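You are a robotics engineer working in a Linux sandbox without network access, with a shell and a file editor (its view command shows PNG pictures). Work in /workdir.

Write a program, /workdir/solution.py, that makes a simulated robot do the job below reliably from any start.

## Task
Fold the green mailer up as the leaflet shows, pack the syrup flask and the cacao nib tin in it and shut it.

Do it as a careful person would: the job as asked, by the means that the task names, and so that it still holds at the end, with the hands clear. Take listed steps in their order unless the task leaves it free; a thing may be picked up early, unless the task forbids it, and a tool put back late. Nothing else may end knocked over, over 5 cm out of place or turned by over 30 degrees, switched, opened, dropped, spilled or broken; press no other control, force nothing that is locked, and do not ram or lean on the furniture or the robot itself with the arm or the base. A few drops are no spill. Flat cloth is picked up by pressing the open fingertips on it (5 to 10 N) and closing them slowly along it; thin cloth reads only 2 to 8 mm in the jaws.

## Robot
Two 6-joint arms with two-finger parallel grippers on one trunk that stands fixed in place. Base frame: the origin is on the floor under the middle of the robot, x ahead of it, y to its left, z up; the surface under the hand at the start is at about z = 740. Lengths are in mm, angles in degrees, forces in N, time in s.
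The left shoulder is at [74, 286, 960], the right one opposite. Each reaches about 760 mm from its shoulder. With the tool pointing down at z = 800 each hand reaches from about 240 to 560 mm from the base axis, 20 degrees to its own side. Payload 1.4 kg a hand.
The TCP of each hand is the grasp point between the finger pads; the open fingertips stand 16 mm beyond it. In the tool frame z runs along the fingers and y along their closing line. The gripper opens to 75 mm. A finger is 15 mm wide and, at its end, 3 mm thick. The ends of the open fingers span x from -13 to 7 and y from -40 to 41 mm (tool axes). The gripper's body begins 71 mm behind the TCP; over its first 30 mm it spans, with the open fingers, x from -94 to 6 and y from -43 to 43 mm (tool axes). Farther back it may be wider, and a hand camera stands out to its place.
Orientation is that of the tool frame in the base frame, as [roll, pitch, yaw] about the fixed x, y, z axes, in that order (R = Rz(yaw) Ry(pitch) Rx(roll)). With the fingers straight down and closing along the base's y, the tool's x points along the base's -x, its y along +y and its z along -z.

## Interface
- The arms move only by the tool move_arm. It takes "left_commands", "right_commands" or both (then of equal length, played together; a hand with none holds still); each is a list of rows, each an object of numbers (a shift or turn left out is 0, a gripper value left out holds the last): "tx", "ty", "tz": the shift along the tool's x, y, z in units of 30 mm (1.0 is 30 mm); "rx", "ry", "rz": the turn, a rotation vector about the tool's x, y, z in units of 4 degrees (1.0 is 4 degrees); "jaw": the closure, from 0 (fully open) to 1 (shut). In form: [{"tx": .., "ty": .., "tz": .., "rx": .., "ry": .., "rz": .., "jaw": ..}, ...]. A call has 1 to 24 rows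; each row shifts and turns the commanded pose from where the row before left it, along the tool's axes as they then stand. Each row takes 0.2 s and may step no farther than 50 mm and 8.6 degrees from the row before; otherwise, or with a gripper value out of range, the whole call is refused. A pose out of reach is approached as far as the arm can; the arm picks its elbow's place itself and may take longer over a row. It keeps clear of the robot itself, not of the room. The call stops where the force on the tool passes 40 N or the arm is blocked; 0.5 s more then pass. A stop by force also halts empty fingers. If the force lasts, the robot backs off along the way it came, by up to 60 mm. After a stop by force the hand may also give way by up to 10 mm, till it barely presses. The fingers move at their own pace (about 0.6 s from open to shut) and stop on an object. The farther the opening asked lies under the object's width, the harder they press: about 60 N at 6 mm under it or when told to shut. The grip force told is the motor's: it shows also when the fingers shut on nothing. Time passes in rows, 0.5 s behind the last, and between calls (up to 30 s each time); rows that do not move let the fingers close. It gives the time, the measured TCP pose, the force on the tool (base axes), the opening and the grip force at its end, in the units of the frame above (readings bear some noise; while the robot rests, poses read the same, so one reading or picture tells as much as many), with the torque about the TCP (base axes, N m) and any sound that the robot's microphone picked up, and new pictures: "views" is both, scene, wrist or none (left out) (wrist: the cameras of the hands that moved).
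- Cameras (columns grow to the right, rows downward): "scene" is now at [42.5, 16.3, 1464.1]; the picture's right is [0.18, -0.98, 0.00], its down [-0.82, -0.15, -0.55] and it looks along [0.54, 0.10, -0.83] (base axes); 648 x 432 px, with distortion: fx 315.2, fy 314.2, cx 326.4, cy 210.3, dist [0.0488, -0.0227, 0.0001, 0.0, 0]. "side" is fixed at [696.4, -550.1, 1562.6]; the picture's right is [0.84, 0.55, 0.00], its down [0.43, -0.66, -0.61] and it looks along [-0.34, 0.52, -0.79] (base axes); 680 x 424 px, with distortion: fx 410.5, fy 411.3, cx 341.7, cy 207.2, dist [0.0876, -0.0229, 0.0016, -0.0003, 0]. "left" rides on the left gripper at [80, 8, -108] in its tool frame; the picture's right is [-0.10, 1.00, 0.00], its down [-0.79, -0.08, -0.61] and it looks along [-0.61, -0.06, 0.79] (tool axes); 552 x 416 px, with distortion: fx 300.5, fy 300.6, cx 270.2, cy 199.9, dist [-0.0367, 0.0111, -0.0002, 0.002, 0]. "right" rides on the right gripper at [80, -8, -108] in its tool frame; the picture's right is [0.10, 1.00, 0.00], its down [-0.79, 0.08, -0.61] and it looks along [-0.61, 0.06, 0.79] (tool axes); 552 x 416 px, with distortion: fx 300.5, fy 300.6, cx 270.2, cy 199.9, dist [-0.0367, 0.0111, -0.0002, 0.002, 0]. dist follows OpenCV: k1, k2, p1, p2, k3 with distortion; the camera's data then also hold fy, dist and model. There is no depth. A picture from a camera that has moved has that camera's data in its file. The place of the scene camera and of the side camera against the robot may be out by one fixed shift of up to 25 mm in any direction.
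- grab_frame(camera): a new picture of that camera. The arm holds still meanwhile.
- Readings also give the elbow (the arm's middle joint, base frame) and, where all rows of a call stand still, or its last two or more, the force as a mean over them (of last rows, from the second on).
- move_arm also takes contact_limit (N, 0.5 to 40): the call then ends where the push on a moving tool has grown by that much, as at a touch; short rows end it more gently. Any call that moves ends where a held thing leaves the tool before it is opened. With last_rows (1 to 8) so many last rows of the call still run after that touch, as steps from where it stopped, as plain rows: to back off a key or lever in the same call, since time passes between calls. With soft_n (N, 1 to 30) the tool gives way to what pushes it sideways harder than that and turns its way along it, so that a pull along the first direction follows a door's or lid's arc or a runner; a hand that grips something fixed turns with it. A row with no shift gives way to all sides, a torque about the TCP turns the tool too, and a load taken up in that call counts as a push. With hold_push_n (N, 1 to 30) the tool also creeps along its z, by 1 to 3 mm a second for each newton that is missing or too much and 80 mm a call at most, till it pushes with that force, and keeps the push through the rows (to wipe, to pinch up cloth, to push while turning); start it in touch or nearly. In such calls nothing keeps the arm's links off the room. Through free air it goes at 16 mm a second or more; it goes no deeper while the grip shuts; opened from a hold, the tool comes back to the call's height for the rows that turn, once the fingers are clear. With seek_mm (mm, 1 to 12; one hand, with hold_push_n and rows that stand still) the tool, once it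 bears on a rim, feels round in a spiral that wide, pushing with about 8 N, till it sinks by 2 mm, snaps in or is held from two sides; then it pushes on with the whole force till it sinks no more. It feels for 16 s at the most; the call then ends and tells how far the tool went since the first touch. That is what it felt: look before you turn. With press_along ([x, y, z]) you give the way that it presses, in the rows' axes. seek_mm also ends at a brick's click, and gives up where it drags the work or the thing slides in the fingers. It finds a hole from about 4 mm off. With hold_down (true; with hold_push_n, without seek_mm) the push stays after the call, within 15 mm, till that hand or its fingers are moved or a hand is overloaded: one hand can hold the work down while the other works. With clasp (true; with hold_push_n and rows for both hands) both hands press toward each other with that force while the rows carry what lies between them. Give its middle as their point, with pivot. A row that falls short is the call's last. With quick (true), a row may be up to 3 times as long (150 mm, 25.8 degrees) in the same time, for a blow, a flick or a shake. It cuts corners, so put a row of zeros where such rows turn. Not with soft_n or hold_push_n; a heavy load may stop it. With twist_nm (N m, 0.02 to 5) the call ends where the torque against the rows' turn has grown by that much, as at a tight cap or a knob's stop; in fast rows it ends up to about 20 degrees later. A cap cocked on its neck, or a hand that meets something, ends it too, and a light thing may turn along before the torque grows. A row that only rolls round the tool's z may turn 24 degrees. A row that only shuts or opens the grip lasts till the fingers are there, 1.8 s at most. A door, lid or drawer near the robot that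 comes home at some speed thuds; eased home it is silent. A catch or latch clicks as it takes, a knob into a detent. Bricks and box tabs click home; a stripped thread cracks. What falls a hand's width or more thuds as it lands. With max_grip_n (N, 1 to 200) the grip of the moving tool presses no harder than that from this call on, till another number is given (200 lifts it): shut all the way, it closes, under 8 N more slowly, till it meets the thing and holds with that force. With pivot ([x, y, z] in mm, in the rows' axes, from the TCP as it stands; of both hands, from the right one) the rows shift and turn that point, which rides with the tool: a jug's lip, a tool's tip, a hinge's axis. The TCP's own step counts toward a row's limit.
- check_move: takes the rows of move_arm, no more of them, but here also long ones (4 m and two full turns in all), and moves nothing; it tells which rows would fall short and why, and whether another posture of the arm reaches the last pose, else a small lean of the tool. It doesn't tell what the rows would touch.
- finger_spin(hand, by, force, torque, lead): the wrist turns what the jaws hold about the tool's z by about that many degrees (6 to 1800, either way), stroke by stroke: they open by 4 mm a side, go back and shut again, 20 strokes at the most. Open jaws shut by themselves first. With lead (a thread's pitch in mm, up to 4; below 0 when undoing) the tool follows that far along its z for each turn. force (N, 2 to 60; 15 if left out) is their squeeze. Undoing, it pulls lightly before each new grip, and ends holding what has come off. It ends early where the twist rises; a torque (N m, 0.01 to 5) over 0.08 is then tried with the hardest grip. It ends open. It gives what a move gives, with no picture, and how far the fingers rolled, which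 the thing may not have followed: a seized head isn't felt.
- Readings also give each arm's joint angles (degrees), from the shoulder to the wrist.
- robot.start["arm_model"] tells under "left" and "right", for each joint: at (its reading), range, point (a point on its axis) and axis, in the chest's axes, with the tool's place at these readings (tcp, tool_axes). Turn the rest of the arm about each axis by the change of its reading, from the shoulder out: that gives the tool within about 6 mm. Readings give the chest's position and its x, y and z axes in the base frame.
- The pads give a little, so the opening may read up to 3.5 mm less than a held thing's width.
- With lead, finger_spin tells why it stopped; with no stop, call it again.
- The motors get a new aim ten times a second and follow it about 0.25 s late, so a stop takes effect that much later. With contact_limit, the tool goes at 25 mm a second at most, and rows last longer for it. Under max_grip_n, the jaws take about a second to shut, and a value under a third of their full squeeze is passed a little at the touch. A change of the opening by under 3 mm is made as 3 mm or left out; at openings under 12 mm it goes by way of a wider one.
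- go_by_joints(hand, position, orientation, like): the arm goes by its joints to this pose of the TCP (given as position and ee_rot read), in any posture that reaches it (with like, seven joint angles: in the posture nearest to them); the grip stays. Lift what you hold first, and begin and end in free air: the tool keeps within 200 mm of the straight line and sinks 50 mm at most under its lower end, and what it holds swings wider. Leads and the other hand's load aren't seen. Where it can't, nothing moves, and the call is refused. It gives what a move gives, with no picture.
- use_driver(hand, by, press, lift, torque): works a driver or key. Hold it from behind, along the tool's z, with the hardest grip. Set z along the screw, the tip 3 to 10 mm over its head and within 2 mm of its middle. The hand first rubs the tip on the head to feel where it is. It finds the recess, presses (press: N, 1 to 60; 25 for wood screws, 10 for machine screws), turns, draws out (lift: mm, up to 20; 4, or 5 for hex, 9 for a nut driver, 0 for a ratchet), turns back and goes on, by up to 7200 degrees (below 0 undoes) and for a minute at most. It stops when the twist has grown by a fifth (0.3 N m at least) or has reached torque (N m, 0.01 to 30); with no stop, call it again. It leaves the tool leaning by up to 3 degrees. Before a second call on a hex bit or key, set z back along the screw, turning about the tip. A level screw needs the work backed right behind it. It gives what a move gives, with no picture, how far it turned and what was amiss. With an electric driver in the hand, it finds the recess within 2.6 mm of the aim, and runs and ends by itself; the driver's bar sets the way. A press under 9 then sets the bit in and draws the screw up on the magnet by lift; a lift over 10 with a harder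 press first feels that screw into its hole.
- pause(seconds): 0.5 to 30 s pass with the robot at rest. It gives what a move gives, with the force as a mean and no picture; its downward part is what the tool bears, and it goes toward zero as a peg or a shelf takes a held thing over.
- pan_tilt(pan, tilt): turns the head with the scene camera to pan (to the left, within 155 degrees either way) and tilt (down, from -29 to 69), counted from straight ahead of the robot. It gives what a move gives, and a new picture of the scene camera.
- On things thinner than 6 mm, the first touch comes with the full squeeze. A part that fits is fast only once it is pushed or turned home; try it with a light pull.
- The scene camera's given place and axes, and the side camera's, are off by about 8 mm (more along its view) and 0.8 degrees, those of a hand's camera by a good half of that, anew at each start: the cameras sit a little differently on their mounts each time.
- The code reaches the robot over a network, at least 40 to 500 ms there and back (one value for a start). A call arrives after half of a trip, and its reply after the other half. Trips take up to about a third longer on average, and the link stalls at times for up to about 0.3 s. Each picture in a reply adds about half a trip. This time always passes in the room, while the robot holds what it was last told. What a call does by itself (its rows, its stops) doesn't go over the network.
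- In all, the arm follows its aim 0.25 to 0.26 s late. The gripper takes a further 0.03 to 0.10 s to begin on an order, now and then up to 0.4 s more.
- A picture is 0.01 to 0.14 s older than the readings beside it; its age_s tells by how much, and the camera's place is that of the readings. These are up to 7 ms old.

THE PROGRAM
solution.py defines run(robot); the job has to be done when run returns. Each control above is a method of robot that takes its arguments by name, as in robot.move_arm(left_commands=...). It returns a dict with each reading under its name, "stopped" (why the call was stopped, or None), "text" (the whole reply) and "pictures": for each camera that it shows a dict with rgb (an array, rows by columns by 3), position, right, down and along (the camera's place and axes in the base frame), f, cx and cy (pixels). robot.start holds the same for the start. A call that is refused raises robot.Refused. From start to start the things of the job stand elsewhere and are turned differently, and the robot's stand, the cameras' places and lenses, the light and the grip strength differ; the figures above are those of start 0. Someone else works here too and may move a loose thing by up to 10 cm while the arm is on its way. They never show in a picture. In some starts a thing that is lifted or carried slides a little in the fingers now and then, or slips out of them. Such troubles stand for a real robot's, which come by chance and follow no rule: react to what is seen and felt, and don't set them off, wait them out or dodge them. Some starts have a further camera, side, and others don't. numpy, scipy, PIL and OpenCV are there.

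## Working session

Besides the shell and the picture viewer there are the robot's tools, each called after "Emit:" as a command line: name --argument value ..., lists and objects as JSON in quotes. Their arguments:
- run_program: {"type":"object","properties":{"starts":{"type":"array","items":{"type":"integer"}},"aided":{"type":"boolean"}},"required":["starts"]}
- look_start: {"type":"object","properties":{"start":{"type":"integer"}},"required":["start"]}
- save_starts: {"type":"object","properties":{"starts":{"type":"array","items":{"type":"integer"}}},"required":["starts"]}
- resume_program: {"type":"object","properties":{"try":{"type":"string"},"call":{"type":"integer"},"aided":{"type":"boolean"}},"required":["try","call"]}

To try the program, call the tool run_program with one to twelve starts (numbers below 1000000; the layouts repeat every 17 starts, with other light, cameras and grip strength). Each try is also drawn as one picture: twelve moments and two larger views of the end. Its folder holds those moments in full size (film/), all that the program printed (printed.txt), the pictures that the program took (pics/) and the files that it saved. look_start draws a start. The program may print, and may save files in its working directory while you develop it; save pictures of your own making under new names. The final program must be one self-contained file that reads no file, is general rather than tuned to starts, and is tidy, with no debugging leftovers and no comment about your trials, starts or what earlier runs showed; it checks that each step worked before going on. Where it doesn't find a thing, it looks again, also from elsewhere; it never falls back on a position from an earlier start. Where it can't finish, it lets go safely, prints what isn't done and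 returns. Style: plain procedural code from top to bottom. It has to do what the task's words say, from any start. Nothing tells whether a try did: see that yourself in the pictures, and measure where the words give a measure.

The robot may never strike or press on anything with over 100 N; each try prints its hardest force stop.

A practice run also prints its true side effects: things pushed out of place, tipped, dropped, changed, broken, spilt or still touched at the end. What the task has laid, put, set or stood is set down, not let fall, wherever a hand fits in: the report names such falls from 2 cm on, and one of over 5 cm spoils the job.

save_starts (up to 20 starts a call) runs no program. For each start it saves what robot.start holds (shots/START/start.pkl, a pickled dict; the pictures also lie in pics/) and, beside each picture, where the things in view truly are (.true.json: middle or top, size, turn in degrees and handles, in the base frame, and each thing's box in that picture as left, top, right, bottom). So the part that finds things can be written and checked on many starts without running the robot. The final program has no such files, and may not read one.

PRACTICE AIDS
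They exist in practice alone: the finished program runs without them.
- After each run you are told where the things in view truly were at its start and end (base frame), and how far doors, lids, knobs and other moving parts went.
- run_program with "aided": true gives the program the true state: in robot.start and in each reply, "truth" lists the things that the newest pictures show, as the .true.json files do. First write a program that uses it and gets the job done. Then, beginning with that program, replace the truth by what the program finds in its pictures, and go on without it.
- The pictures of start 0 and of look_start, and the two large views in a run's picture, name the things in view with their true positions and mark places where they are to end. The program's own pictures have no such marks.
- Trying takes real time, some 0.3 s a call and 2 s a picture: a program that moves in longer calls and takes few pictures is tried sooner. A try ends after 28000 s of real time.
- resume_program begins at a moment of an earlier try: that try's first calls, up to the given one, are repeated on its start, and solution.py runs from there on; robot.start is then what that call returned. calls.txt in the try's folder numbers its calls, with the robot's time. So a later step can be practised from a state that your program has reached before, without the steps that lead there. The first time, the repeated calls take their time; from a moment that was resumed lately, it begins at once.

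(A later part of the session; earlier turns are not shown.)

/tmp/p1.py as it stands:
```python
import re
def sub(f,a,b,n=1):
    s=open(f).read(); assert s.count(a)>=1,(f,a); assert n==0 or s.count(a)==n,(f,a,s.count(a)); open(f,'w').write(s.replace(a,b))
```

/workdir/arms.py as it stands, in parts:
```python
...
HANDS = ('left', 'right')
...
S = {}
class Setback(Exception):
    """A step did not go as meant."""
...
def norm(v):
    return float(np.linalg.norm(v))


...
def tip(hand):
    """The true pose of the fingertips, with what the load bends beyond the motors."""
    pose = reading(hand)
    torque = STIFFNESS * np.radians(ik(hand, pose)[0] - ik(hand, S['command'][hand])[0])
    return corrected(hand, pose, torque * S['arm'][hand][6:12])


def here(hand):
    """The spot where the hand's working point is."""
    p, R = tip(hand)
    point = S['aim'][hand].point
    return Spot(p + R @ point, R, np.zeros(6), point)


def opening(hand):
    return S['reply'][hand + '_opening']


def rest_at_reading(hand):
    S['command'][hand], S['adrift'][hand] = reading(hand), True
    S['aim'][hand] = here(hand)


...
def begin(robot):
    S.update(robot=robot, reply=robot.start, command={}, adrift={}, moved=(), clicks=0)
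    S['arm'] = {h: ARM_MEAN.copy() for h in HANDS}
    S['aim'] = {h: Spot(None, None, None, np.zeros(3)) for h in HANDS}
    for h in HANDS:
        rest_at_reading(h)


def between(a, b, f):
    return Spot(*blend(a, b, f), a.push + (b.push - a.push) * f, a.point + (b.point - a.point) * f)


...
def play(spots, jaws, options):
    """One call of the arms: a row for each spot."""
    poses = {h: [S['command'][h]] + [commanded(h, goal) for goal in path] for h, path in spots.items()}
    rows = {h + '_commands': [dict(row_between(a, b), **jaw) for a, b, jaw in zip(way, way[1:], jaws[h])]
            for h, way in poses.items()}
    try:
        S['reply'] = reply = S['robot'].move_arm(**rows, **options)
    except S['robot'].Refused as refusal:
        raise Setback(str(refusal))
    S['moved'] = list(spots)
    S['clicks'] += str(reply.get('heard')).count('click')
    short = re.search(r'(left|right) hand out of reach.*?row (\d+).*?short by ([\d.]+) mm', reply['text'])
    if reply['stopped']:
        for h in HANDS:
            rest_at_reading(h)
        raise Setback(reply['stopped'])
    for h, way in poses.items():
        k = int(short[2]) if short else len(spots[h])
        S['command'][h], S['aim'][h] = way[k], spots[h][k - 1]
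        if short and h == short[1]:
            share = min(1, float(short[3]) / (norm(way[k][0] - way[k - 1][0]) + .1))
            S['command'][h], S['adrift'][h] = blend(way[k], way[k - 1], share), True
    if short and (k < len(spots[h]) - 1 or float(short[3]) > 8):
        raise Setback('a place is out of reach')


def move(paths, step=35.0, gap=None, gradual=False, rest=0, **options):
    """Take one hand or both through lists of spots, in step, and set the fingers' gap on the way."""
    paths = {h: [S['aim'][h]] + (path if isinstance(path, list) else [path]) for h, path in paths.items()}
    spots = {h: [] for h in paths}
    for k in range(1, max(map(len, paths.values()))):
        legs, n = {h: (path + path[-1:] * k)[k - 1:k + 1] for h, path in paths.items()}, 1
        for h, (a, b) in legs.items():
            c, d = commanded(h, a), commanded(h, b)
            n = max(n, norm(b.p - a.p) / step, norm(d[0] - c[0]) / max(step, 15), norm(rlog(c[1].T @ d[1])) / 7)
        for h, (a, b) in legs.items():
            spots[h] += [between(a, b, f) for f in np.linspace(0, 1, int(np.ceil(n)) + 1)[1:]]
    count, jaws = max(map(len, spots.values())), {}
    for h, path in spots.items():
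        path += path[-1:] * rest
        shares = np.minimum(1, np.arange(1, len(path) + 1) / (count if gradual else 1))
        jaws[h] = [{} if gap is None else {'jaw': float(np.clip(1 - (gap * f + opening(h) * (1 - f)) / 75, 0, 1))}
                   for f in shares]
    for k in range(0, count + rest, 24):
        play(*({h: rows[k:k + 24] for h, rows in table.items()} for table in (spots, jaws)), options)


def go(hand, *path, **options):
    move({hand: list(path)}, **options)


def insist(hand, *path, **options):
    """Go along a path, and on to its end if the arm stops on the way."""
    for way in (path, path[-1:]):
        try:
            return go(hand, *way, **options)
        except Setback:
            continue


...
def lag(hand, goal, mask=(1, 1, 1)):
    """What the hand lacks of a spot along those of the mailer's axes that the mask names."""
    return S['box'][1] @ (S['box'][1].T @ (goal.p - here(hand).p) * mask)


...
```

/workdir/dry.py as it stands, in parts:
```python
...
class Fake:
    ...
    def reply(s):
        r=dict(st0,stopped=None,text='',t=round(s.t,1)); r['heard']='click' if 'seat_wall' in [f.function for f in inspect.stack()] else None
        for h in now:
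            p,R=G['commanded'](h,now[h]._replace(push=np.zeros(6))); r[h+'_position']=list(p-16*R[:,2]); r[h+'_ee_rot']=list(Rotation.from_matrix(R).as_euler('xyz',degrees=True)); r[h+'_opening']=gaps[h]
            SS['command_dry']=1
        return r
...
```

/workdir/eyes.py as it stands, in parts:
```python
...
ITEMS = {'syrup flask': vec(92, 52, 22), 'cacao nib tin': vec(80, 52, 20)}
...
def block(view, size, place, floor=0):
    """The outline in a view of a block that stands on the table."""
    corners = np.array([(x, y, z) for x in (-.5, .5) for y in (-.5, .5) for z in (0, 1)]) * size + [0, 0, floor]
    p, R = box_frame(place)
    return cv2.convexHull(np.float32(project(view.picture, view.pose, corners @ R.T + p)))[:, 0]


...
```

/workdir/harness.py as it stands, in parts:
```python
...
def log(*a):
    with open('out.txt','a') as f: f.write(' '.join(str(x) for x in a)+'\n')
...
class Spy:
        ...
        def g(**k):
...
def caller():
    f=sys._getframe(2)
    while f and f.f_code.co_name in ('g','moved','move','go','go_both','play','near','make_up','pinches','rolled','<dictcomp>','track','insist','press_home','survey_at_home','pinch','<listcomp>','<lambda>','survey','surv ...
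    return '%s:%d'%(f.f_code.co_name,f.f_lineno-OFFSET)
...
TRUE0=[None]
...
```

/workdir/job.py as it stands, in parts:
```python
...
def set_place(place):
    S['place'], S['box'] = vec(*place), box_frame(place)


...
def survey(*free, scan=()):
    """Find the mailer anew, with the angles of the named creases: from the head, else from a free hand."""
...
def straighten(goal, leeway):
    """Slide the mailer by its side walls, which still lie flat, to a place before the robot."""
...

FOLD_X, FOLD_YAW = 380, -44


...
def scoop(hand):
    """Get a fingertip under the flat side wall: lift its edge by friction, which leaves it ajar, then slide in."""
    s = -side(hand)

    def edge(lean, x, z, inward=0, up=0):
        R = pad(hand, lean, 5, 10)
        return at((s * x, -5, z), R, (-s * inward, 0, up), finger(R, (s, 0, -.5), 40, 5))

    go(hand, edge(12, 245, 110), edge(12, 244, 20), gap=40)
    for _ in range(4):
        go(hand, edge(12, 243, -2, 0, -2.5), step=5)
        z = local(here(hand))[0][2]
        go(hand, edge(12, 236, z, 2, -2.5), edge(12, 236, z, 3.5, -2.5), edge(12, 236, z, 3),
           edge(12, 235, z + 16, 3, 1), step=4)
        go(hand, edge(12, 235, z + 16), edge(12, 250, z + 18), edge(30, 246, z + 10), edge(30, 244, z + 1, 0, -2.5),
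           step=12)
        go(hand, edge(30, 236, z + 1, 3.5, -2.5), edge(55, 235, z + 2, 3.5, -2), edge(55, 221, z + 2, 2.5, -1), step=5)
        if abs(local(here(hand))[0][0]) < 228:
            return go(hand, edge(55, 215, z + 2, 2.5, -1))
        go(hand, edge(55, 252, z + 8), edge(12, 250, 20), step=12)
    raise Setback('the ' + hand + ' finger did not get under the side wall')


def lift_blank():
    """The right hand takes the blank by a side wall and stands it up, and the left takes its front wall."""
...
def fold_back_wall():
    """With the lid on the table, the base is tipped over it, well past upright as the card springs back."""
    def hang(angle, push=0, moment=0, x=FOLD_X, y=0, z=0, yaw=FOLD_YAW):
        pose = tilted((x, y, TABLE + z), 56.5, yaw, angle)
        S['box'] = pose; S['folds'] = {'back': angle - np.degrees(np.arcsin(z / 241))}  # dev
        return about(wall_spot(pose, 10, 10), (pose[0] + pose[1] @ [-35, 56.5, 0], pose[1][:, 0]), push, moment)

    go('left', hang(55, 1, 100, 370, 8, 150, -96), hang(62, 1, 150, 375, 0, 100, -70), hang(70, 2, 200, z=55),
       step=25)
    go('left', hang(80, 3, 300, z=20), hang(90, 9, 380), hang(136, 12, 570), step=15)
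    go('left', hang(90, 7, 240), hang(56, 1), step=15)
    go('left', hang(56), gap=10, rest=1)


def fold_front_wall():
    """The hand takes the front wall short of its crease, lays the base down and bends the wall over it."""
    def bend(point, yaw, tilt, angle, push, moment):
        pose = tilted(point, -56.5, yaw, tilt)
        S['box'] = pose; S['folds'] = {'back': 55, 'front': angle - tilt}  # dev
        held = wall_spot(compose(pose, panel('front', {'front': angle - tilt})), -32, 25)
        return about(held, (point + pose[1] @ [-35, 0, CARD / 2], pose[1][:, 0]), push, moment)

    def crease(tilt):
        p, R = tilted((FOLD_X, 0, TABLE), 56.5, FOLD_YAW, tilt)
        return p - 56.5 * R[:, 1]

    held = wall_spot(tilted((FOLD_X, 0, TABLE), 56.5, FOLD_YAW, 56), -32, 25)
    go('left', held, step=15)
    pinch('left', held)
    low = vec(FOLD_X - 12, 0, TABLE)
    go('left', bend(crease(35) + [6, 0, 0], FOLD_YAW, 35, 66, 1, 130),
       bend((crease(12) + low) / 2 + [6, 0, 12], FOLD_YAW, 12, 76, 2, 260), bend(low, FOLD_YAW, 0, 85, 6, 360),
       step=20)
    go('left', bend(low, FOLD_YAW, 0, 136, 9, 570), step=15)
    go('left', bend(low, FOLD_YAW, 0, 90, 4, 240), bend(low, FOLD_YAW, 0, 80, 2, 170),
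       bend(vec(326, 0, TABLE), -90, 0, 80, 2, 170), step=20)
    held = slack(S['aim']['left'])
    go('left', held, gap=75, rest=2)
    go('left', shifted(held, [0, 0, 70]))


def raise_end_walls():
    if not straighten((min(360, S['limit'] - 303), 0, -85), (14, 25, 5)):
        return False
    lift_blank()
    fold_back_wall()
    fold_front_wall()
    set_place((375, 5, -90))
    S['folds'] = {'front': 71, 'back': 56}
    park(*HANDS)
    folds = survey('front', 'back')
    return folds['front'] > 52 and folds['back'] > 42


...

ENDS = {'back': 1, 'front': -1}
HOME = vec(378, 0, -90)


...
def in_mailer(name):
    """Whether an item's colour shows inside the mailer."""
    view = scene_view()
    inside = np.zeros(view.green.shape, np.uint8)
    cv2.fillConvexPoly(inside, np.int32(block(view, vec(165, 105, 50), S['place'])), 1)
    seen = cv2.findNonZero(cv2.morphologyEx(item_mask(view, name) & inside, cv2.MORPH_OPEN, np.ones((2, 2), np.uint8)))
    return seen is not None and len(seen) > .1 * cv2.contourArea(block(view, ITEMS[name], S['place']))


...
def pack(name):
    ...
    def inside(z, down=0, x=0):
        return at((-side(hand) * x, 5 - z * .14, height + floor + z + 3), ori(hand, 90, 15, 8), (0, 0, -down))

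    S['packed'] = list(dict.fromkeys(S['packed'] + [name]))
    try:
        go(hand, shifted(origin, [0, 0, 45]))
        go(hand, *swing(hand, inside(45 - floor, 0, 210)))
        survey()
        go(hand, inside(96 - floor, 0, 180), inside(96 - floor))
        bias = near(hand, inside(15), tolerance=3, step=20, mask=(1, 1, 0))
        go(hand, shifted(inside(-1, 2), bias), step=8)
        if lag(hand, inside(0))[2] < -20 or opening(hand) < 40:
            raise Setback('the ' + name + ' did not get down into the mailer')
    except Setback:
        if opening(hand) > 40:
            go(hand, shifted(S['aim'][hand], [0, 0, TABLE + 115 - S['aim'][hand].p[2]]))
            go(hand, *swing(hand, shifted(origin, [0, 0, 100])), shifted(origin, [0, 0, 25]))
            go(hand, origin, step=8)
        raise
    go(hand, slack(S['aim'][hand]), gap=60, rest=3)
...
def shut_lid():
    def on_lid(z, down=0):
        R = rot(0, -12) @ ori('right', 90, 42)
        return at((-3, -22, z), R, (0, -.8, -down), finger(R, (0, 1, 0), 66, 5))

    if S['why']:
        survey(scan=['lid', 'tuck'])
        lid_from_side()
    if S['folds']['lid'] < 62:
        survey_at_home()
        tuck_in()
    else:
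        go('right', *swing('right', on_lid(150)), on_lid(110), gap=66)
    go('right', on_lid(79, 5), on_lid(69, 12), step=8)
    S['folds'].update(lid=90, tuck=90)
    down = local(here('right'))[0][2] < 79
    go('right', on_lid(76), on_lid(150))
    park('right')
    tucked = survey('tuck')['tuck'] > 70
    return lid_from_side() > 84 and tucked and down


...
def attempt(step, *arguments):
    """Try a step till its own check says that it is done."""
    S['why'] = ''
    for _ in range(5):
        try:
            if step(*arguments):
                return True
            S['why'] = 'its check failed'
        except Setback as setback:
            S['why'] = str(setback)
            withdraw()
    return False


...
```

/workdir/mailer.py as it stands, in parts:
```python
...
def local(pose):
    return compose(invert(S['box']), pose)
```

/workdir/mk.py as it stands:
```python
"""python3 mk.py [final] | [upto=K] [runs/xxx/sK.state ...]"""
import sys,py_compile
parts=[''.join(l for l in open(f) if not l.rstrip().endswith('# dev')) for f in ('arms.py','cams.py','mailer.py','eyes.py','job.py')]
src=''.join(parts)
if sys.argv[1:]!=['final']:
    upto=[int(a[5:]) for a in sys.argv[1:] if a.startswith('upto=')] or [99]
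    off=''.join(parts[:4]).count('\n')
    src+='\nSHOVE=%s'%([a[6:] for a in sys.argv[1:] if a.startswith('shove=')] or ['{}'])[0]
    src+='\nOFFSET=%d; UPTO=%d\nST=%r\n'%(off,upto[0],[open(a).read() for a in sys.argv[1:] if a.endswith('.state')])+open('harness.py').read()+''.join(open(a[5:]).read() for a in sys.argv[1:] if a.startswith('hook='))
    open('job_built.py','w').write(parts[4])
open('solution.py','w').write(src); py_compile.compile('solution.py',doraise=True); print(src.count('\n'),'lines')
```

```bash
cd /workdir; mkdir -p bak/061; cp arms.py cams.py mailer.py eyes.py job.py harness.py bak/061/; cat > /tmp/e1.py <<'EOF'
exec(open('/tmp/p1.py').read())
sub('arms.py','''    if reply['stopped']:
        for h in HANDS:
            rest_at_reading(h)
        raise Setback(reply['stopped'])
''','''    if reply['stopped']:
        return play_on(spots, jaws, options)
''')
sub('arms.py','''def move(paths, step=35.0''','''def play_on(spots, jaws, options):
    """After a stop: where it was a mere bump, which leaves the hands on their way, they go on from there gently."""
    aims, why = dict(S['aim']), S['reply']['stopped']
    for h in HANDS:
        rest_at_reading(h)
    bump = re.search(r'row (\\d+).*force on the tool', why)
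    S['stops'] += 1
    if not bump or S['stops'] > 2:
        raise Setback(why)
    k = min(int(bump[1]), *map(len, spots.values())) - 1
    for h, path in spots.items():
        if min(norm(g.p - g.R @ g.point - tip(h)[0]) for g in [aims[h], *path][max(0, k - 1):k + 2]) > 17:
            raise Setback(why)
        aims[h] = path[k]
    move({h: [between(S['aim'][h], aims[h], f) for f in np.linspace(.125, 1, 8)] for h in HANDS})
    play(*({h: rows[k:] for h, rows in table.items()} for table in (spots, jaws)), options)


def move(paths, step=35.0''')
sub('arms.py',"moved=(), clicks=0)","moved=(), clicks=0, stops=0)")
sub('job.py','''    for _ in range(5):
        try:
            if step(''','''    for _ in range(5):
        try:
            S['stops'] = 0
            if step(''')
# gentler touchdowns
sub('job.py','''        go(hand, edge(12, 243, -2, 0, -2.5), step=5)''','''        go(hand, edge(12, 243, -2, 0, -2.5), step=4)''')
sub('job.py','''        go(hand, edge(12, 235, z + 16), edge(12, 250, z + 18), edge(30, 246, z + 10), edge(30, 244, z + 1, 0, -2.5),
           step=12)
        go(hand, edge(30, 236, z + 1, 3.5, -2.5), edge(55, 235, z + 2, 3.5, -2), edge(55, 221, z + 2, 2.5, -1), step=5)
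''','''        go(hand, edge(12, 235, z + 16), edge(12, 250, z + 18), edge(30, 246, z + 10), step=12)
        go(hand, edge(30, 245, z + 4), edge(30, 244, z + 1, 0, -2.5), edge(30, 236, z + 1, 3.5, -2.5),
           edge(55, 235, z + 2, 3.5, -2), edge(55, 221, z + 2, 2.5, -1), step=5)
''')
sub('job.py','''    go('left', hang(80, 3, 300, z=20), hang(90, 9, 380), hang(136, 12, 570), step=15)
''','''    go('left', hang(80, 3, 300, z=20), step=15)
    go('left', hang(90, 9, 380), step=6)
    go('left', hang(136, 12, 570), step=15)
''')
sub('job.py','''       bend((crease(12) + low) / 2 + [6, 0, 12], FOLD_YAW, 12, 76, 2, 260), bend(low, FOLD_YAW, 0, 85, 6, 360),
       step=20)
''','''       bend((crease(12) + low) / 2 + [6, 0, 12], FOLD_YAW, 12, 76, 2, 260), step=20)
    go('left', bend(low, FOLD_YAW, 0, 85, 6, 360), step=5)
''')
sub('job.py','''def raise_end_walls():
    if not straighten((min(360, S['limit'] - 303), 0, -85), (14, 25, 5)):
        return False
    lift_blank()
    fold_back_wall()
''','''def raise_end_walls():
    if S['folds'] and min(survey(scan=ENDS)[end] for end in ENDS) > 35:
        return True
    if not straighten((min(360, S['limit'] - 303), 0, -85), (14, 25, 5)):
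        return False
    lift_blank()
    set_place((390, 20, -65))
    S['folds'] = {'front': 45, 'back': 50}
    fold_back_wall()
''')
sub('job.py','''FOLD_X, FOLD_YAW = 380, -44
''','''ENDS = {'back': 1, 'front': -1}
FOLD_X, FOLD_YAW = 380, -44
''')
sub('job.py','''ENDS = {'back': 1, 'front': -1}
HOME =''','''HOME =''')
sub('job.py',"folds = survey('front', 'back')","folds = survey(*ENDS)")
# packing
sub('job.py','''    """Whether an item's colour shows inside the mailer."""''','''    """Whether an item's colour shows inside the mailer. A label covers most of the flask, and its shaded side has
    the colour of the tin."""''')
sub('job.py','''    return seen is not None and len(seen) > .1 * cv2.contourArea(block(view, ITEMS[name], S['place']))
''','''    share = .1 if name == 'syrup flask' else .4
    return seen is not None and len(seen) > share * cv2.contourArea(block(view, ITEMS[name], S['place']))
''')
sub('job.py','''        if lag(hand, inside(0))[2] < -20 or opening(hand) < 40:''','''        if lag(hand, inside(0))[2] < -20 or opening(hand) < 46:''')
sub('job.py','''    except Setback:
        if opening(hand) > 40:''','''    except Setback as setback:
        if opening(hand) > 46 and 'left the tool' not in str(setback):''')
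sub('job.py',"down = local(here('right'))[0][2] < 79","down = local(here('right'))[0][2] < 82")
sub('harness.py',"'go_both','play',","'go_both','play','play_on',")
EOF
python3 /tmp/e1.py; python3 mk.py; awk 'length>120' arms.py job.py | grep -v '# dev'; python3 dry.py 9 3:3 | tail -20; grep -h 'shut_lid.*r(' runs/061*/out.txt | awk '{print $3,$4,$5,$6,$7,$8,$9}' | grep -v '1[45][0-9])' | head -30
```

```text
1869 lines
18 t44 lift_blank 262 r 12 | boxr -1.2 f-1.2 right_lining 11
19 t46 take_front_wall 278 l 7 | boxl -9.4 body front 6 | boxr -1.2 f-1.2 right_lining 0
20 t49 take_front_wall 279 l 7 | boxl -9.4 body front 0 | boxr -1.2 f-1.2 right_lining 0
21 t50 lift_blank 266 r 3 | boxl -9.4 body front 0
22 t54 lift_blank 267 r 17 | boxl -9.4 body front 0
23 t58 fold_back_wall 297 l 13 | boxl -0.4 f+1.1 front 12
24 t59 fold_back_wall 299 l 3 | boxl -0.4 f-1.1 front 2
25 t61 fold_back_wall 300 l 4 | boxl -0.4 f+1.1 front 3
26 t63 fold_back_wall 301 l 9 | boxl -0.4 f-1.1 front 8 | far -605
27 t67 fold_back_wall 302 l 14 | boxl -0.4 f+1.1 front 13 | boxplate 6.2 left_lining 
28 t68 fold_back_wall 303 l 2 | boxl 3.6 f+1.1 front 0 | boxplate 6.2 left_lining 
29 t71 fold_front_wall 319 l 10 | boxl 3.6 f+1.1 front 1 | boxplate 6.2 left_lining 
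30 t72 fold_front_wall 320 l 4 | boxl -0.4 f+1.1 front 0 | boxplate 6.2 left_lining 
31 t74 fold_front_wall 322 l 6 | plate 3.3 cam  l 3 | boxl -0.4 f-1.1 front 5
32 t77 fold_front_wall 324 l 11 | boxl -0.4 f-1.2 front 10 | far -613
33 t80 fold_front_wall 325 l 7 | boxl -0.4 f-1.1 front 6 | far -613
34 t83 fold_front_wall 326 l 15 | boxl -0.4 f+1.2 front 14
== 3 raise_end_walls True t90 calls 37 [375.   5. -90.]
The mailer is folded, packed and shut.
shut_lid:919 r(-4 -13 78) lag(1 -9 -9)
shut_lid:919 r(-1 -20 74) lag(-2 -2 -5)
shut_lid:919 r(-3 -13 79) lag(0 -9 -10)
shut_lid:918 r(2 -28 110) lag(-5 6 0)
shut_lid:919 r(7 -32 76) lag(-10 10 -7)
shut_lid:919 r(-4 -15 78) lag(1 -7 -9)
shut_lid:919 r(3 -17 74) lag(-6 -5 -5)
shut_lid:919 r(2 -12 76) lag(-5 -10 -7)
shut_lid:919 r(7 -18 71) lag(-10 -4 -2)
shut_lid:919 r(1 -15 75) lag(-4 -7 -6)
shut_lid:919 r(-3 -17 74) lag(0 -5 -5)
shut_lid:919 r(1 -15 75) lag(-4 -7 -6)
shut_lid:919 r(-2 -24 69) lag(-1 2 0)
```

```bash
cd /workdir; cat > /tmp/e2.py <<'EOF'
exec(open('/tmp/p1.py').read())
sub('job.py','''def raise_end_walls():
    if S['folds'] and min(survey(scan=ENDS)[end] for end in ENDS) > 35:
        return True
''','''def end_walls_raised():
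    folds = survey(scan=ENDS)
    return min(folds[end] for end in ENDS) > 35


def raise_end_walls():
    if S['folds'] and end_walls_raised():
        return True
''')
sub('job.py','''    folds = survey(*ENDS)
    return folds['front'] > 52 and folds['back'] > 42
''','''    return end_walls_raised()
''')
EOF
python3 /tmp/e2.py; cat > hooks/bump.py <<'EOF'

go__=go; HIT=[]
def go(hand,*path,**k):
    if sys._getframe(1).f_code.co_name=='fold_front_wall' and not HIT:
        if TRUE0[0] in (9,0) and k.get('step')==20 and len(path)==2:
            HIT.append(1); low=sys._getframe(1).f_locals['low']; bend=sys._getframe(1).f_locals['bend']
            log('  HOOK fast'); return go__(hand,*path,bend(low,FOLD_YAW,0,85,6 if TRUE0[0]==9 else 12,360),step=20 if TRUE0[0]==9 else 30)
        if TRUE0[0]==16 and k.get('step')==5:
            HIT.append(1); go__(hand,*path,**k); log('  HOOK setback'); raise Setback('injected')
    return go__(hand,*path,**k)
EOF
python3 mk.py hook=hooks/bump.py
```

```text
1883 lines
```

Emit:
run_program --starts '[193,196,203,204]' --aided true

```text
start 193: the program ran to its end; ended at 937 s after 494 calls; force stops 0; side effects: none; picture: runs/062_start193/film.png
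truly, at the start (base frame, mm): green mailer middle [321.0, -153.0, 741.0], turned -79.0 degrees; syrup flask middle [413.0, 235.0, 751.0], turned -71.0 degrees; green mailer inside top [325.0, -152.0, 743.0], turned -79.0 degrees; cacao nib tin middle [292.0, -533.0, 750.0], turned -60.0 degrees; green mailer right front ear middle [255.0, -283.0, 741.0], turned to -0.0 degrees (shut 90.0, open 0.0); green mailer right outer wall middle [345.0, -278.0, 741.0], turned to -0.0 degrees (shut 90.0, open 0.0); green mailer right wall top middle [353.0, -316.0, 741.0], turned to 0.0 degrees (shut 90.0, open 0.0); green mailer right inner wall middle [360.0, -352.0, 741.0], turned to 0.0 degrees (shut 90.0, open 0.0); green mailer front wall middle [232.0, -170.0, 741.0], turned to 0.0 degrees (shut 90.0, open 0.0); green mailer right back ear middle [431.0, -249.0, 741.0], turned to 0.0 degrees (shut 90.0, open 0.0); green mailer back wall middle [411.0, -135.0, 741.0], turned to -0.0 degrees (shut 90.0, open 0.0); green mailer left front ear middle [211.0, -57.0, 741.0], turned to -0.0 degrees (shut 90.0, open 0.0); green mailer right lid wing middle [519.0, -224.0, 741.0], turned to 0.0 degrees (shut 90.0, open 0.0); green mailer left outer wall middle [297.0, -27.0, 741.0], turned to -0.0 degrees (shut 90.0, open 0.0); green mailer left inner wall middle [282.0, 47.0, 741.0], turned to 0.0 degrees (shut 90.0, open 0.0); green mailer lid middle [498.0, -118.0, 741.0], turned to -0.0 degrees (shut 90.0, open 0.0)
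truly, at the end (base frame, mm): green mailer middle [372.0, -4.0, 741.0], turned -91.0 degrees; syrup flask middle [400.0, -19.0, 754.0], turned -90.0 degrees; green mailer inside top [376.0, -4.0, 743.0], turned -91.0 degrees; cacao nib tin middle [400.0, 39.0, 774.0], turned 89.0 degrees; green mailer right wall top middle [371.0, -94.0, 811.0], turned to 89.7 degrees (shut 90.0, open 0.0); green mailer left wall top middle [373.0, 86.0, 810.0], turned to 90.9 degrees (shut 90.0, open 0.0); green mailer right front ear middle [339.0, -94.0, 775.0], turned to 89.5 degrees (shut 90.0, open 0.0); green mailer right outer wall middle [371.0, -97.0, 776.0], turned to 89.6 degrees (shut 90.0, open 0.0); green mailer right inner wall middle [371.0, -90.0, 777.0], turned to 89.7 degrees (shut 90.0, open 0.0); green mailer left front ear middle [341.0, 87.0, 775.0], turned to 89.5 degrees (shut 90.0, open 0.0); green mailer right lid wing middle [372.0, -85.0, 783.0], turned to 92.2 degrees (shut 90.0, open 0.0); green mailer left outer wall middle [373.0, 90.0, 776.0], turned to 89.6 degrees (shut 90.0, open 0.0); green mailer right back ear middle [402.0, -94.0, 774.0], turned to 89.5 degrees (shut 90.0, open 0.0); green mailer left inner wall middle [373.0, 83.0, 776.0], turned to 89.4 degrees (shut 90.0, open 0.0); green mailer left lid wing middle [374.0, 79.0, 783.0], turned to 88.2 degrees (shut 90.0, open 0.0); green mailer lid middle [372.0, -4.0, 808.0], turned to 91.4 degrees (shut 90.0, open 0.0)
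truly, parts that move: green mailer right front ear turns from 90 (shut) to 0 (open) degrees: -0 at the start, -3.8 to 160.8 on the way, 89.5 at the end; green mailer right outer wall turns from 90 (shut) to 0 (open) degrees: -0 at the start, -0 to 119.1 on the way, 89.6 at the end; green mailer right wall top turns from 90 (shut) to 0 (open) degrees: 0 at the start, -2.2 to 96.4 on the way, 89.7 at the end; green mailer right inner wall turns from 90 (shut) to 0 (open) degrees: 0 at the start, -2.4 to 106.2 on the way, 89.7 at the end; green mailer front wall turns from 90 (shut) to 0 (open) degrees: 0 at the start, -9.6 to 137.7 on the way, 89.3 at the end; green mailer right back ear turns from 90 (shut) to 0 (open) degrees: 0 at the start, -4.2 to 156.6 on the way, 89.5 at the end; green mailer back wall turns from 90 (shut) to 0 (open) degrees: -0 at the start, -0 to 136.8 on the way, 91.1 at the end; green mailer left front ear turns from 90 (shut) to 0 (open) degrees: -0 at the start, -2.1 to 166.2 on the way, 89.5 at the end
The mailer is folded, packed and shut.

start 196: the program ran to its end; ended at 605 s after 299 calls; force stops 0; side effects: none; picture: runs/062_start196/film.png
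truly, at the start (base frame, mm): green mailer middle [372.0, 40.0, 741.0], turned -87.0 degrees; syrup flask middle [418.0, 437.0, 751.0], turned -33.0 degrees; green mailer inside top [376.0, 41.0, 743.0], turned -87.0 degrees; cacao nib tin middle [338.0, -378.0, 750.0], turned -93.0 degrees; green mailer left inner wall middle [361.0, 243.0, 741.0], turned to 0.0 degrees (shut 90.0, open 0.0); basil capsule middle [447.0, 845.0, 751.0], turned -90.0 degrees; green mailer right inner wall middle [383.0, -162.0, 741.0], turned to 0.0 degrees (shut 90.0, open 0.0); green mailer left wall top middle [363.0, 206.0, 741.0], turned to 0.0 degrees (shut 90.0, open 0.0); cacao capsule middle [377.0, 905.0, 751.0], turned -90.0 degrees; green mailer right wall top middle [381.0, -125.0, 741.0], turned to 0.0 degrees (shut 90.0, open 0.0); green mailer left outer wall middle [365.0, 168.0, 741.0], turned to -0.0 degrees (shut 90.0, open 0.0); green mailer left front ear middle [276.0, 150.0, 741.0], turned to -0.0 degrees (shut 90.0, open 0.0)
truly, at the end (base frame, mm): green mailer middle [377.0, -4.0, 741.0], turned -89.0 degrees; syrup flask middle [405.0, -11.0, 754.0], turned -89.0 degrees; green mailer inside top [381.0, -4.0, 743.0], turned -89.0 degrees; cacao nib tin middle [403.0, -1.0, 775.0], turned -88.0 degrees; green mailer right wall top middle [378.0, -94.0, 810.0], turned to 90.5 degrees (shut 90.0, open 0.0); green mailer left wall top middle [375.0, 87.0, 810.0], turned to 91.3 degrees (shut 90.0, open 0.0); green mailer right front ear middle [346.0, -94.0, 775.0], turned to 89.5 degrees (shut 90.0, open 0.0); green mailer right outer wall middle [378.0, -97.0, 776.0], turned to 89.6 degrees (shut 90.0, open 0.0); green mailer left front ear middle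 [344.0, 86.0, 775.0], turned to 89.5 degrees (shut 90.0, open 0.0); green mailer left outer wall middle [375.0, 90.0, 776.0], turned to 89.6 degrees (shut 90.0, open 0.0); green mailer right inner wall middle [378.0, -90.0, 776.0], turned to 88.9 degrees (shut 90.0, open 0.0); green mailer right lid wing middle [379.0, -84.0, 783.0], turned to 92.9 degrees (shut 90.0, open 0.0); green mailer left inner wall middle [375.0, 83.0, 776.0], turned to 88.1 degrees (shut 90.0, open 0.0); green mailer left lid wing middle [377.0, 77.0, 783.0], turned to 93.0 degrees (shut 90.0, open 0.0); green mailer left back ear middle [406.0, 87.0, 774.0], turned to 89.5 degrees (shut 90.0, open 0.0); green mailer lid middle [377.0, -4.0, 808.0], turned to 91.3 degrees (shut 90.0, open 0.0)
truly, parts that move: green mailer left inner wall turns from 90 (shut) to 0 (open) degrees: 0 at the start, 0 to 111.2 on the way, 88.1 at the end; green mailer right inner wall turns from 90 (shut) to 0 (open) degrees: 0 at the start, -3.6 to 108.1 on the way, 88.9 at the end; green mailer left wall top turns from 90 (shut) to 0 (open) degrees: 0 at the start, 0 to 99.6 on the way, 91.3 at the end; green mailer right wall top turns from 90 (shut) to 0 (open) degrees: 0 at the start, -4.1 to 98.1 on the way, 90.5 at the end; green mailer left outer wall turns from 90 (shut) to 0 (open) degrees: -0 at the start, -1.8 to 90.4 on the way, 89.6 at the end; green mailer left front ear turns from 90 (shut) to 0 (open) degrees: -0 at the start, -1.4 to 165.3 on the way, 89.5 at the end; green mailer left back ear turns from 90 (shut) to 0 (open) degrees: 0 at the start, -0.3 to 163.3 on the way, 89.5 at the end; green mailer back wall turns from 90 (shut) to 0 (open) degrees: -0 at the start, -0 to 136.9 on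 the way, 91.1 at the end
The mailer is folded, packed and shut.

start 203: the program ran to its end; ended at 650 s after 335 calls; force stops 0; side effects: none; picture: runs/062_start203/film.png
truly, at the start (base frame, mm): green mailer middle [284.0, -37.0, 741.0], turned -105.0 degrees; syrup flask middle [445.0, 237.0, 751.0], turned 8.0 degrees; green mailer inside top [288.0, -38.0, 743.0], turned -105.0 degrees; cacao nib tin middle [347.0, -378.0, 750.0], turned 17.0 degrees; green mailer right outer wall middle [251.0, -161.0, 741.0], turned to -0.0 degrees (shut 90.0, open 0.0); green mailer right back ear middle [341.0, -171.0, 741.0], turned to 0.0 degrees (shut 90.0, open 0.0); green mailer right wall top middle [242.0, -198.0, 741.0], turned to 0.0 degrees (shut 90.0, open 0.0); green mailer right inner wall middle [232.0, -234.0, 741.0], turned to 0.0 degrees (shut 90.0, open 0.0); green mailer right front ear middle [168.0, -126.0, 741.0], turned to -0.0 degrees (shut 90.0, open 0.0); green mailer back wall middle [372.0, -60.0, 741.0], turned to -0.0 degrees (shut 90.0, open 0.0); green mailer right lid wing middle [431.0, -187.0, 741.0], turned to 0.0 degrees (shut 90.0, open 0.0); green mailer front wall middle [196.0, -14.0, 741.0], turned to 0.0 degrees (shut 90.0, open 0.0); green mailer lid middle [459.0, -83.0, 741.0], turned to -0.0 degrees (shut 90.0, open 0.0); green mailer left inner wall middle [336.0, 159.0, 741.0], turned to 0.0 degrees (shut 90.0, open 0.0); green mailer left back ear middle [400.0, 51.0, 741.0], turned to 0.0 degrees (shut 90.0, open 0.0); green mailer left wall top middle [326.0, 123.0, 741.0], turned to 0.0 degrees (shut 90.0, open 0.0)
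truly, at the end (base frame, mm): green mailer middle [400.0, 1.0, 741.0], turned -88.0 degrees; syrup flask middle [451.0, 422.0, 751.0], turned 38.0 degrees; green mailer inside top [404.0, 1.0, 743.0], turned -88.0 degrees; cacao nib tin middle [350.0, -425.0, 750.0], turned 9.0 degrees; green mailer right inner wall middle [407.0, -149.0, 836.0], turned to -1.2 degrees (shut 90.0, open 0.0); green mailer left inner wall middle [392.0, 204.0, 743.0], turned to 0.8 degrees (shut 90.0, open 0.0); green mailer right wall top middle [406.0, -129.0, 804.0], turned to -1.2 degrees (shut 90.0, open 0.0); green mailer left wall top middle [393.0, 166.0, 742.0], turned to 0.6 degrees (shut 90.0, open 0.0); green mailer left front ear middle [334.0, 92.0, 783.0], turned to 81.2 degrees (shut 90.0, open 0.0); green mailer right front ear middle [342.0, -95.0, 783.0], turned to 83.4 degrees (shut 90.0, open 0.0); green mailer left outer wall middle [395.0, 129.0, 742.0], turned to 0.3 degrees (shut 90.0, open 0.0); green mailer right outer wall middle [405.0, -110.0, 771.0], turned to 59.8 degrees (shut 90.0, open 0.0); green mailer left lid wing middle [505.0, 113.0, 854.0], turned to -0.2 degrees (shut 90.0, open 0.0); green mailer left back ear middle [445.0, 99.0, 782.0], turned to 74.8 degrees (shut 90.0, open 0.0); green mailer right lid wing middle [514.0, -102.0, 854.0], turned to 0.4 degrees (shut 90.0, open 0.0); green mailer right back ear middle [452.0, -89.0, 782.0], turned to 86.0 degrees (shut 90.0, open 0.0)
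truly, parts that move: green mailer right outer wall turns from 90 (shut) to 0 (open) degrees: -0 at the start, -0.2 to 122.4 on the way, 59.8 at the end; green mailer right back ear turns from 90 (shut) to 0 (open) degrees: 0 at the start, -0.7 to 163 on the way, 86 at the end; green mailer right wall top turns from 90 (shut) to 0 (open) degrees: 0 at the start, -4.4 to 8 on the way, -1.2 at the end; green mailer right inner wall turns from 90 (shut) to 0 (open) degrees: 0 at the start, -3.9 to 8.2 on the way, -1.2 at the end; green mailer right front ear turns from 90 (shut) to 0 (open) degrees: -0 at the start, -1.1 to 161.2 on the way, 83.4 at the end; green mailer back wall turns from 90 (shut) to 0 (open) degrees: -0 at the start, -0 to 137.1 on the way, 64.9 at the end; green mailer right lid wing turns from 90 (shut) to 0 (open) degrees: 0 at the start, 0 to 0.4 on the way, 0.4 at the end; green mailer front wall turns from 90 (shut) to 0 (open) degrees: 0 at the start, -9.9 to 88.9 on the way, 45.3 at the end
Not done: rolling the right wall over, rolling the left wall over, packing the flask, packing the tin, folding the wings, folding the tuck flap, shutting the lid. the end walls do not stand upright

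start 204: the program ran to its end; ended at 608 s after 335 calls; force stops 0; side effects: none; picture: runs/062_start204/film.png
truly, at the start (base frame, mm): green mailer middle [317.0, -108.0, 741.0], turned -82.0 degrees; syrup flask middle [333.0, 226.0, 751.0], turned 20.0 degrees; green mailer inside top [321.0, -107.0, 743.0], turned -82.0 degrees; cacao nib tin middle [545.0, -312.0, 750.0], turned -115.0 degrees; green mailer left wall top middle [293.0, 56.0, 741.0], turned to 0.0 degrees (shut 90.0, open 0.0); green mailer left inner wall middle [288.0, 93.0, 741.0], turned to 0.0 degrees (shut 90.0, open 0.0); green mailer left outer wall middle [299.0, 19.0, 741.0], turned to -0.0 degrees (shut 90.0, open 0.0); green mailer left front ear middle [212.0, -7.0, 741.0], turned to -0.0 degrees (shut 90.0, open 0.0); green mailer left back ear middle [389.0, 19.0, 741.0], turned to 0.0 degrees (shut 90.0, open 0.0); green mailer front wall middle [228.0, -121.0, 741.0], turned to 0.0 degrees (shut 90.0, open 0.0); green mailer back wall middle [408.0, -95.0, 741.0], turned to -0.0 degrees (shut 90.0, open 0.0); green mailer left lid wing middle [480.0, 25.0, 741.0], turned to 0.0 degrees (shut 90.0, open 0.0); green mailer lid middle [496.0, -82.0, 741.0], turned to -0.0 degrees (shut 90.0, open 0.0); green mailer right inner wall middle [347.0, -309.0, 741.0], turned to 0.0 degrees (shut 90.0, open 0.0); green mailer right front ear middle [246.0, -235.0, 741.0], turned to -0.0 degrees (shut 90.0, open 0.0); green mailer right outer wall middle [336.0, -235.0, 741.0], turned to -0.0 degrees (shut 90.0, open 0.0)
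truly, at the end (base frame, mm): green mailer middle [373.0, -12.0, 741.0], turned -93.0 degrees; green mailer inside top [377.0, -12.0, 743.0], turned -93.0 degrees; cacao nib tin middle [401.0, -20.0, 775.0], turned -93.0 degrees; green mailer right wall top middle [369.0, -102.0, 810.0], turned to 91.0 degrees (shut 90.0, open 0.0); green mailer right front ear middle [337.0, -100.0, 775.0], turned to 89.5 degrees (shut 90.0, open 0.0); green mailer left wall top middle [377.0, 78.0, 810.0], turned to 91.7 degrees (shut 90.0, open 0.0); green mailer right outer wall middle [369.0, -105.0, 776.0], turned to 89.6 degrees (shut 90.0, open 0.0); green mailer right inner wall middle [369.0, -98.0, 776.0], turned to 88.4 degrees (shut 90.0, open 0.0); green mailer right lid wing middle [371.0, -93.0, 783.0], turned to 92.3 degrees (shut 90.0, open 0.0); green mailer left front ear middle [346.0, 80.0, 775.0], turned to 89.5 degrees (shut 90.0, open 0.0); green mailer right back ear middle [399.0, -103.0, 774.0], turned to 89.5 degrees (shut 90.0, open 0.0); green mailer left outer wall middle [378.0, 82.0, 776.0], turned to 89.6 degrees (shut 90.0, open 0.0); green mailer left inner wall middle [377.0, 74.0, 776.0], turned to 87.7 degrees (shut 90.0, open 0.0); green mailer left lid wing middle [379.0, 69.0, 783.0], turned to 92.5 degrees (shut 90.0, open 0.0); green mailer left back ear middle [408.0, 77.0, 774.0], turned to 89.5 degrees (shut 90.0, open 0.0); green mailer lid middle [373.0, -12.0, 808.0], turned to 91.3 degrees (shut 90.0, open 0.0)
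truly, parts that move: green mailer left wall top turns from 90 (shut) to 0 (open) degrees: 0 at the start, -0.1 to 99.4 on the way, 91.7 at the end; green mailer left inner wall turns from 90 (shut) to 0 (open) degrees: 0 at the start, 0 to 111.2 on the way, 87.7 at the end; green mailer left outer wall turns from 90 (shut) to 0 (open) degrees: -0 at the start, -1.7 to 90.4 on the way, 89.6 at the end; green mailer left front ear turns from 90 (shut) to 0 (open) degrees: -0 at the start, -1.8 to 171.5 on the way, 89.5 at the end; green mailer left back ear turns from 90 (shut) to 0 (open) degrees: 0 at the start, -0.4 to 157.9 on the way, 89.5 at the end; green mailer front wall turns from 90 (shut) to 0 (open) degrees: 0 at the start, -9.5 to 137.6 on the way, 89.3 at the end; green mailer back wall turns from 90 (shut) to 0 (open) degrees: -0 at the start, -0 to 136.9 on the way, 91.1 at the end; green mailer left lid wing turns from 90 (shut) to 0 (open) degrees: 0 at the start, -0.5 to 172 on the way, 92.5 at the end
The mailer is folded, packed and shut.
```

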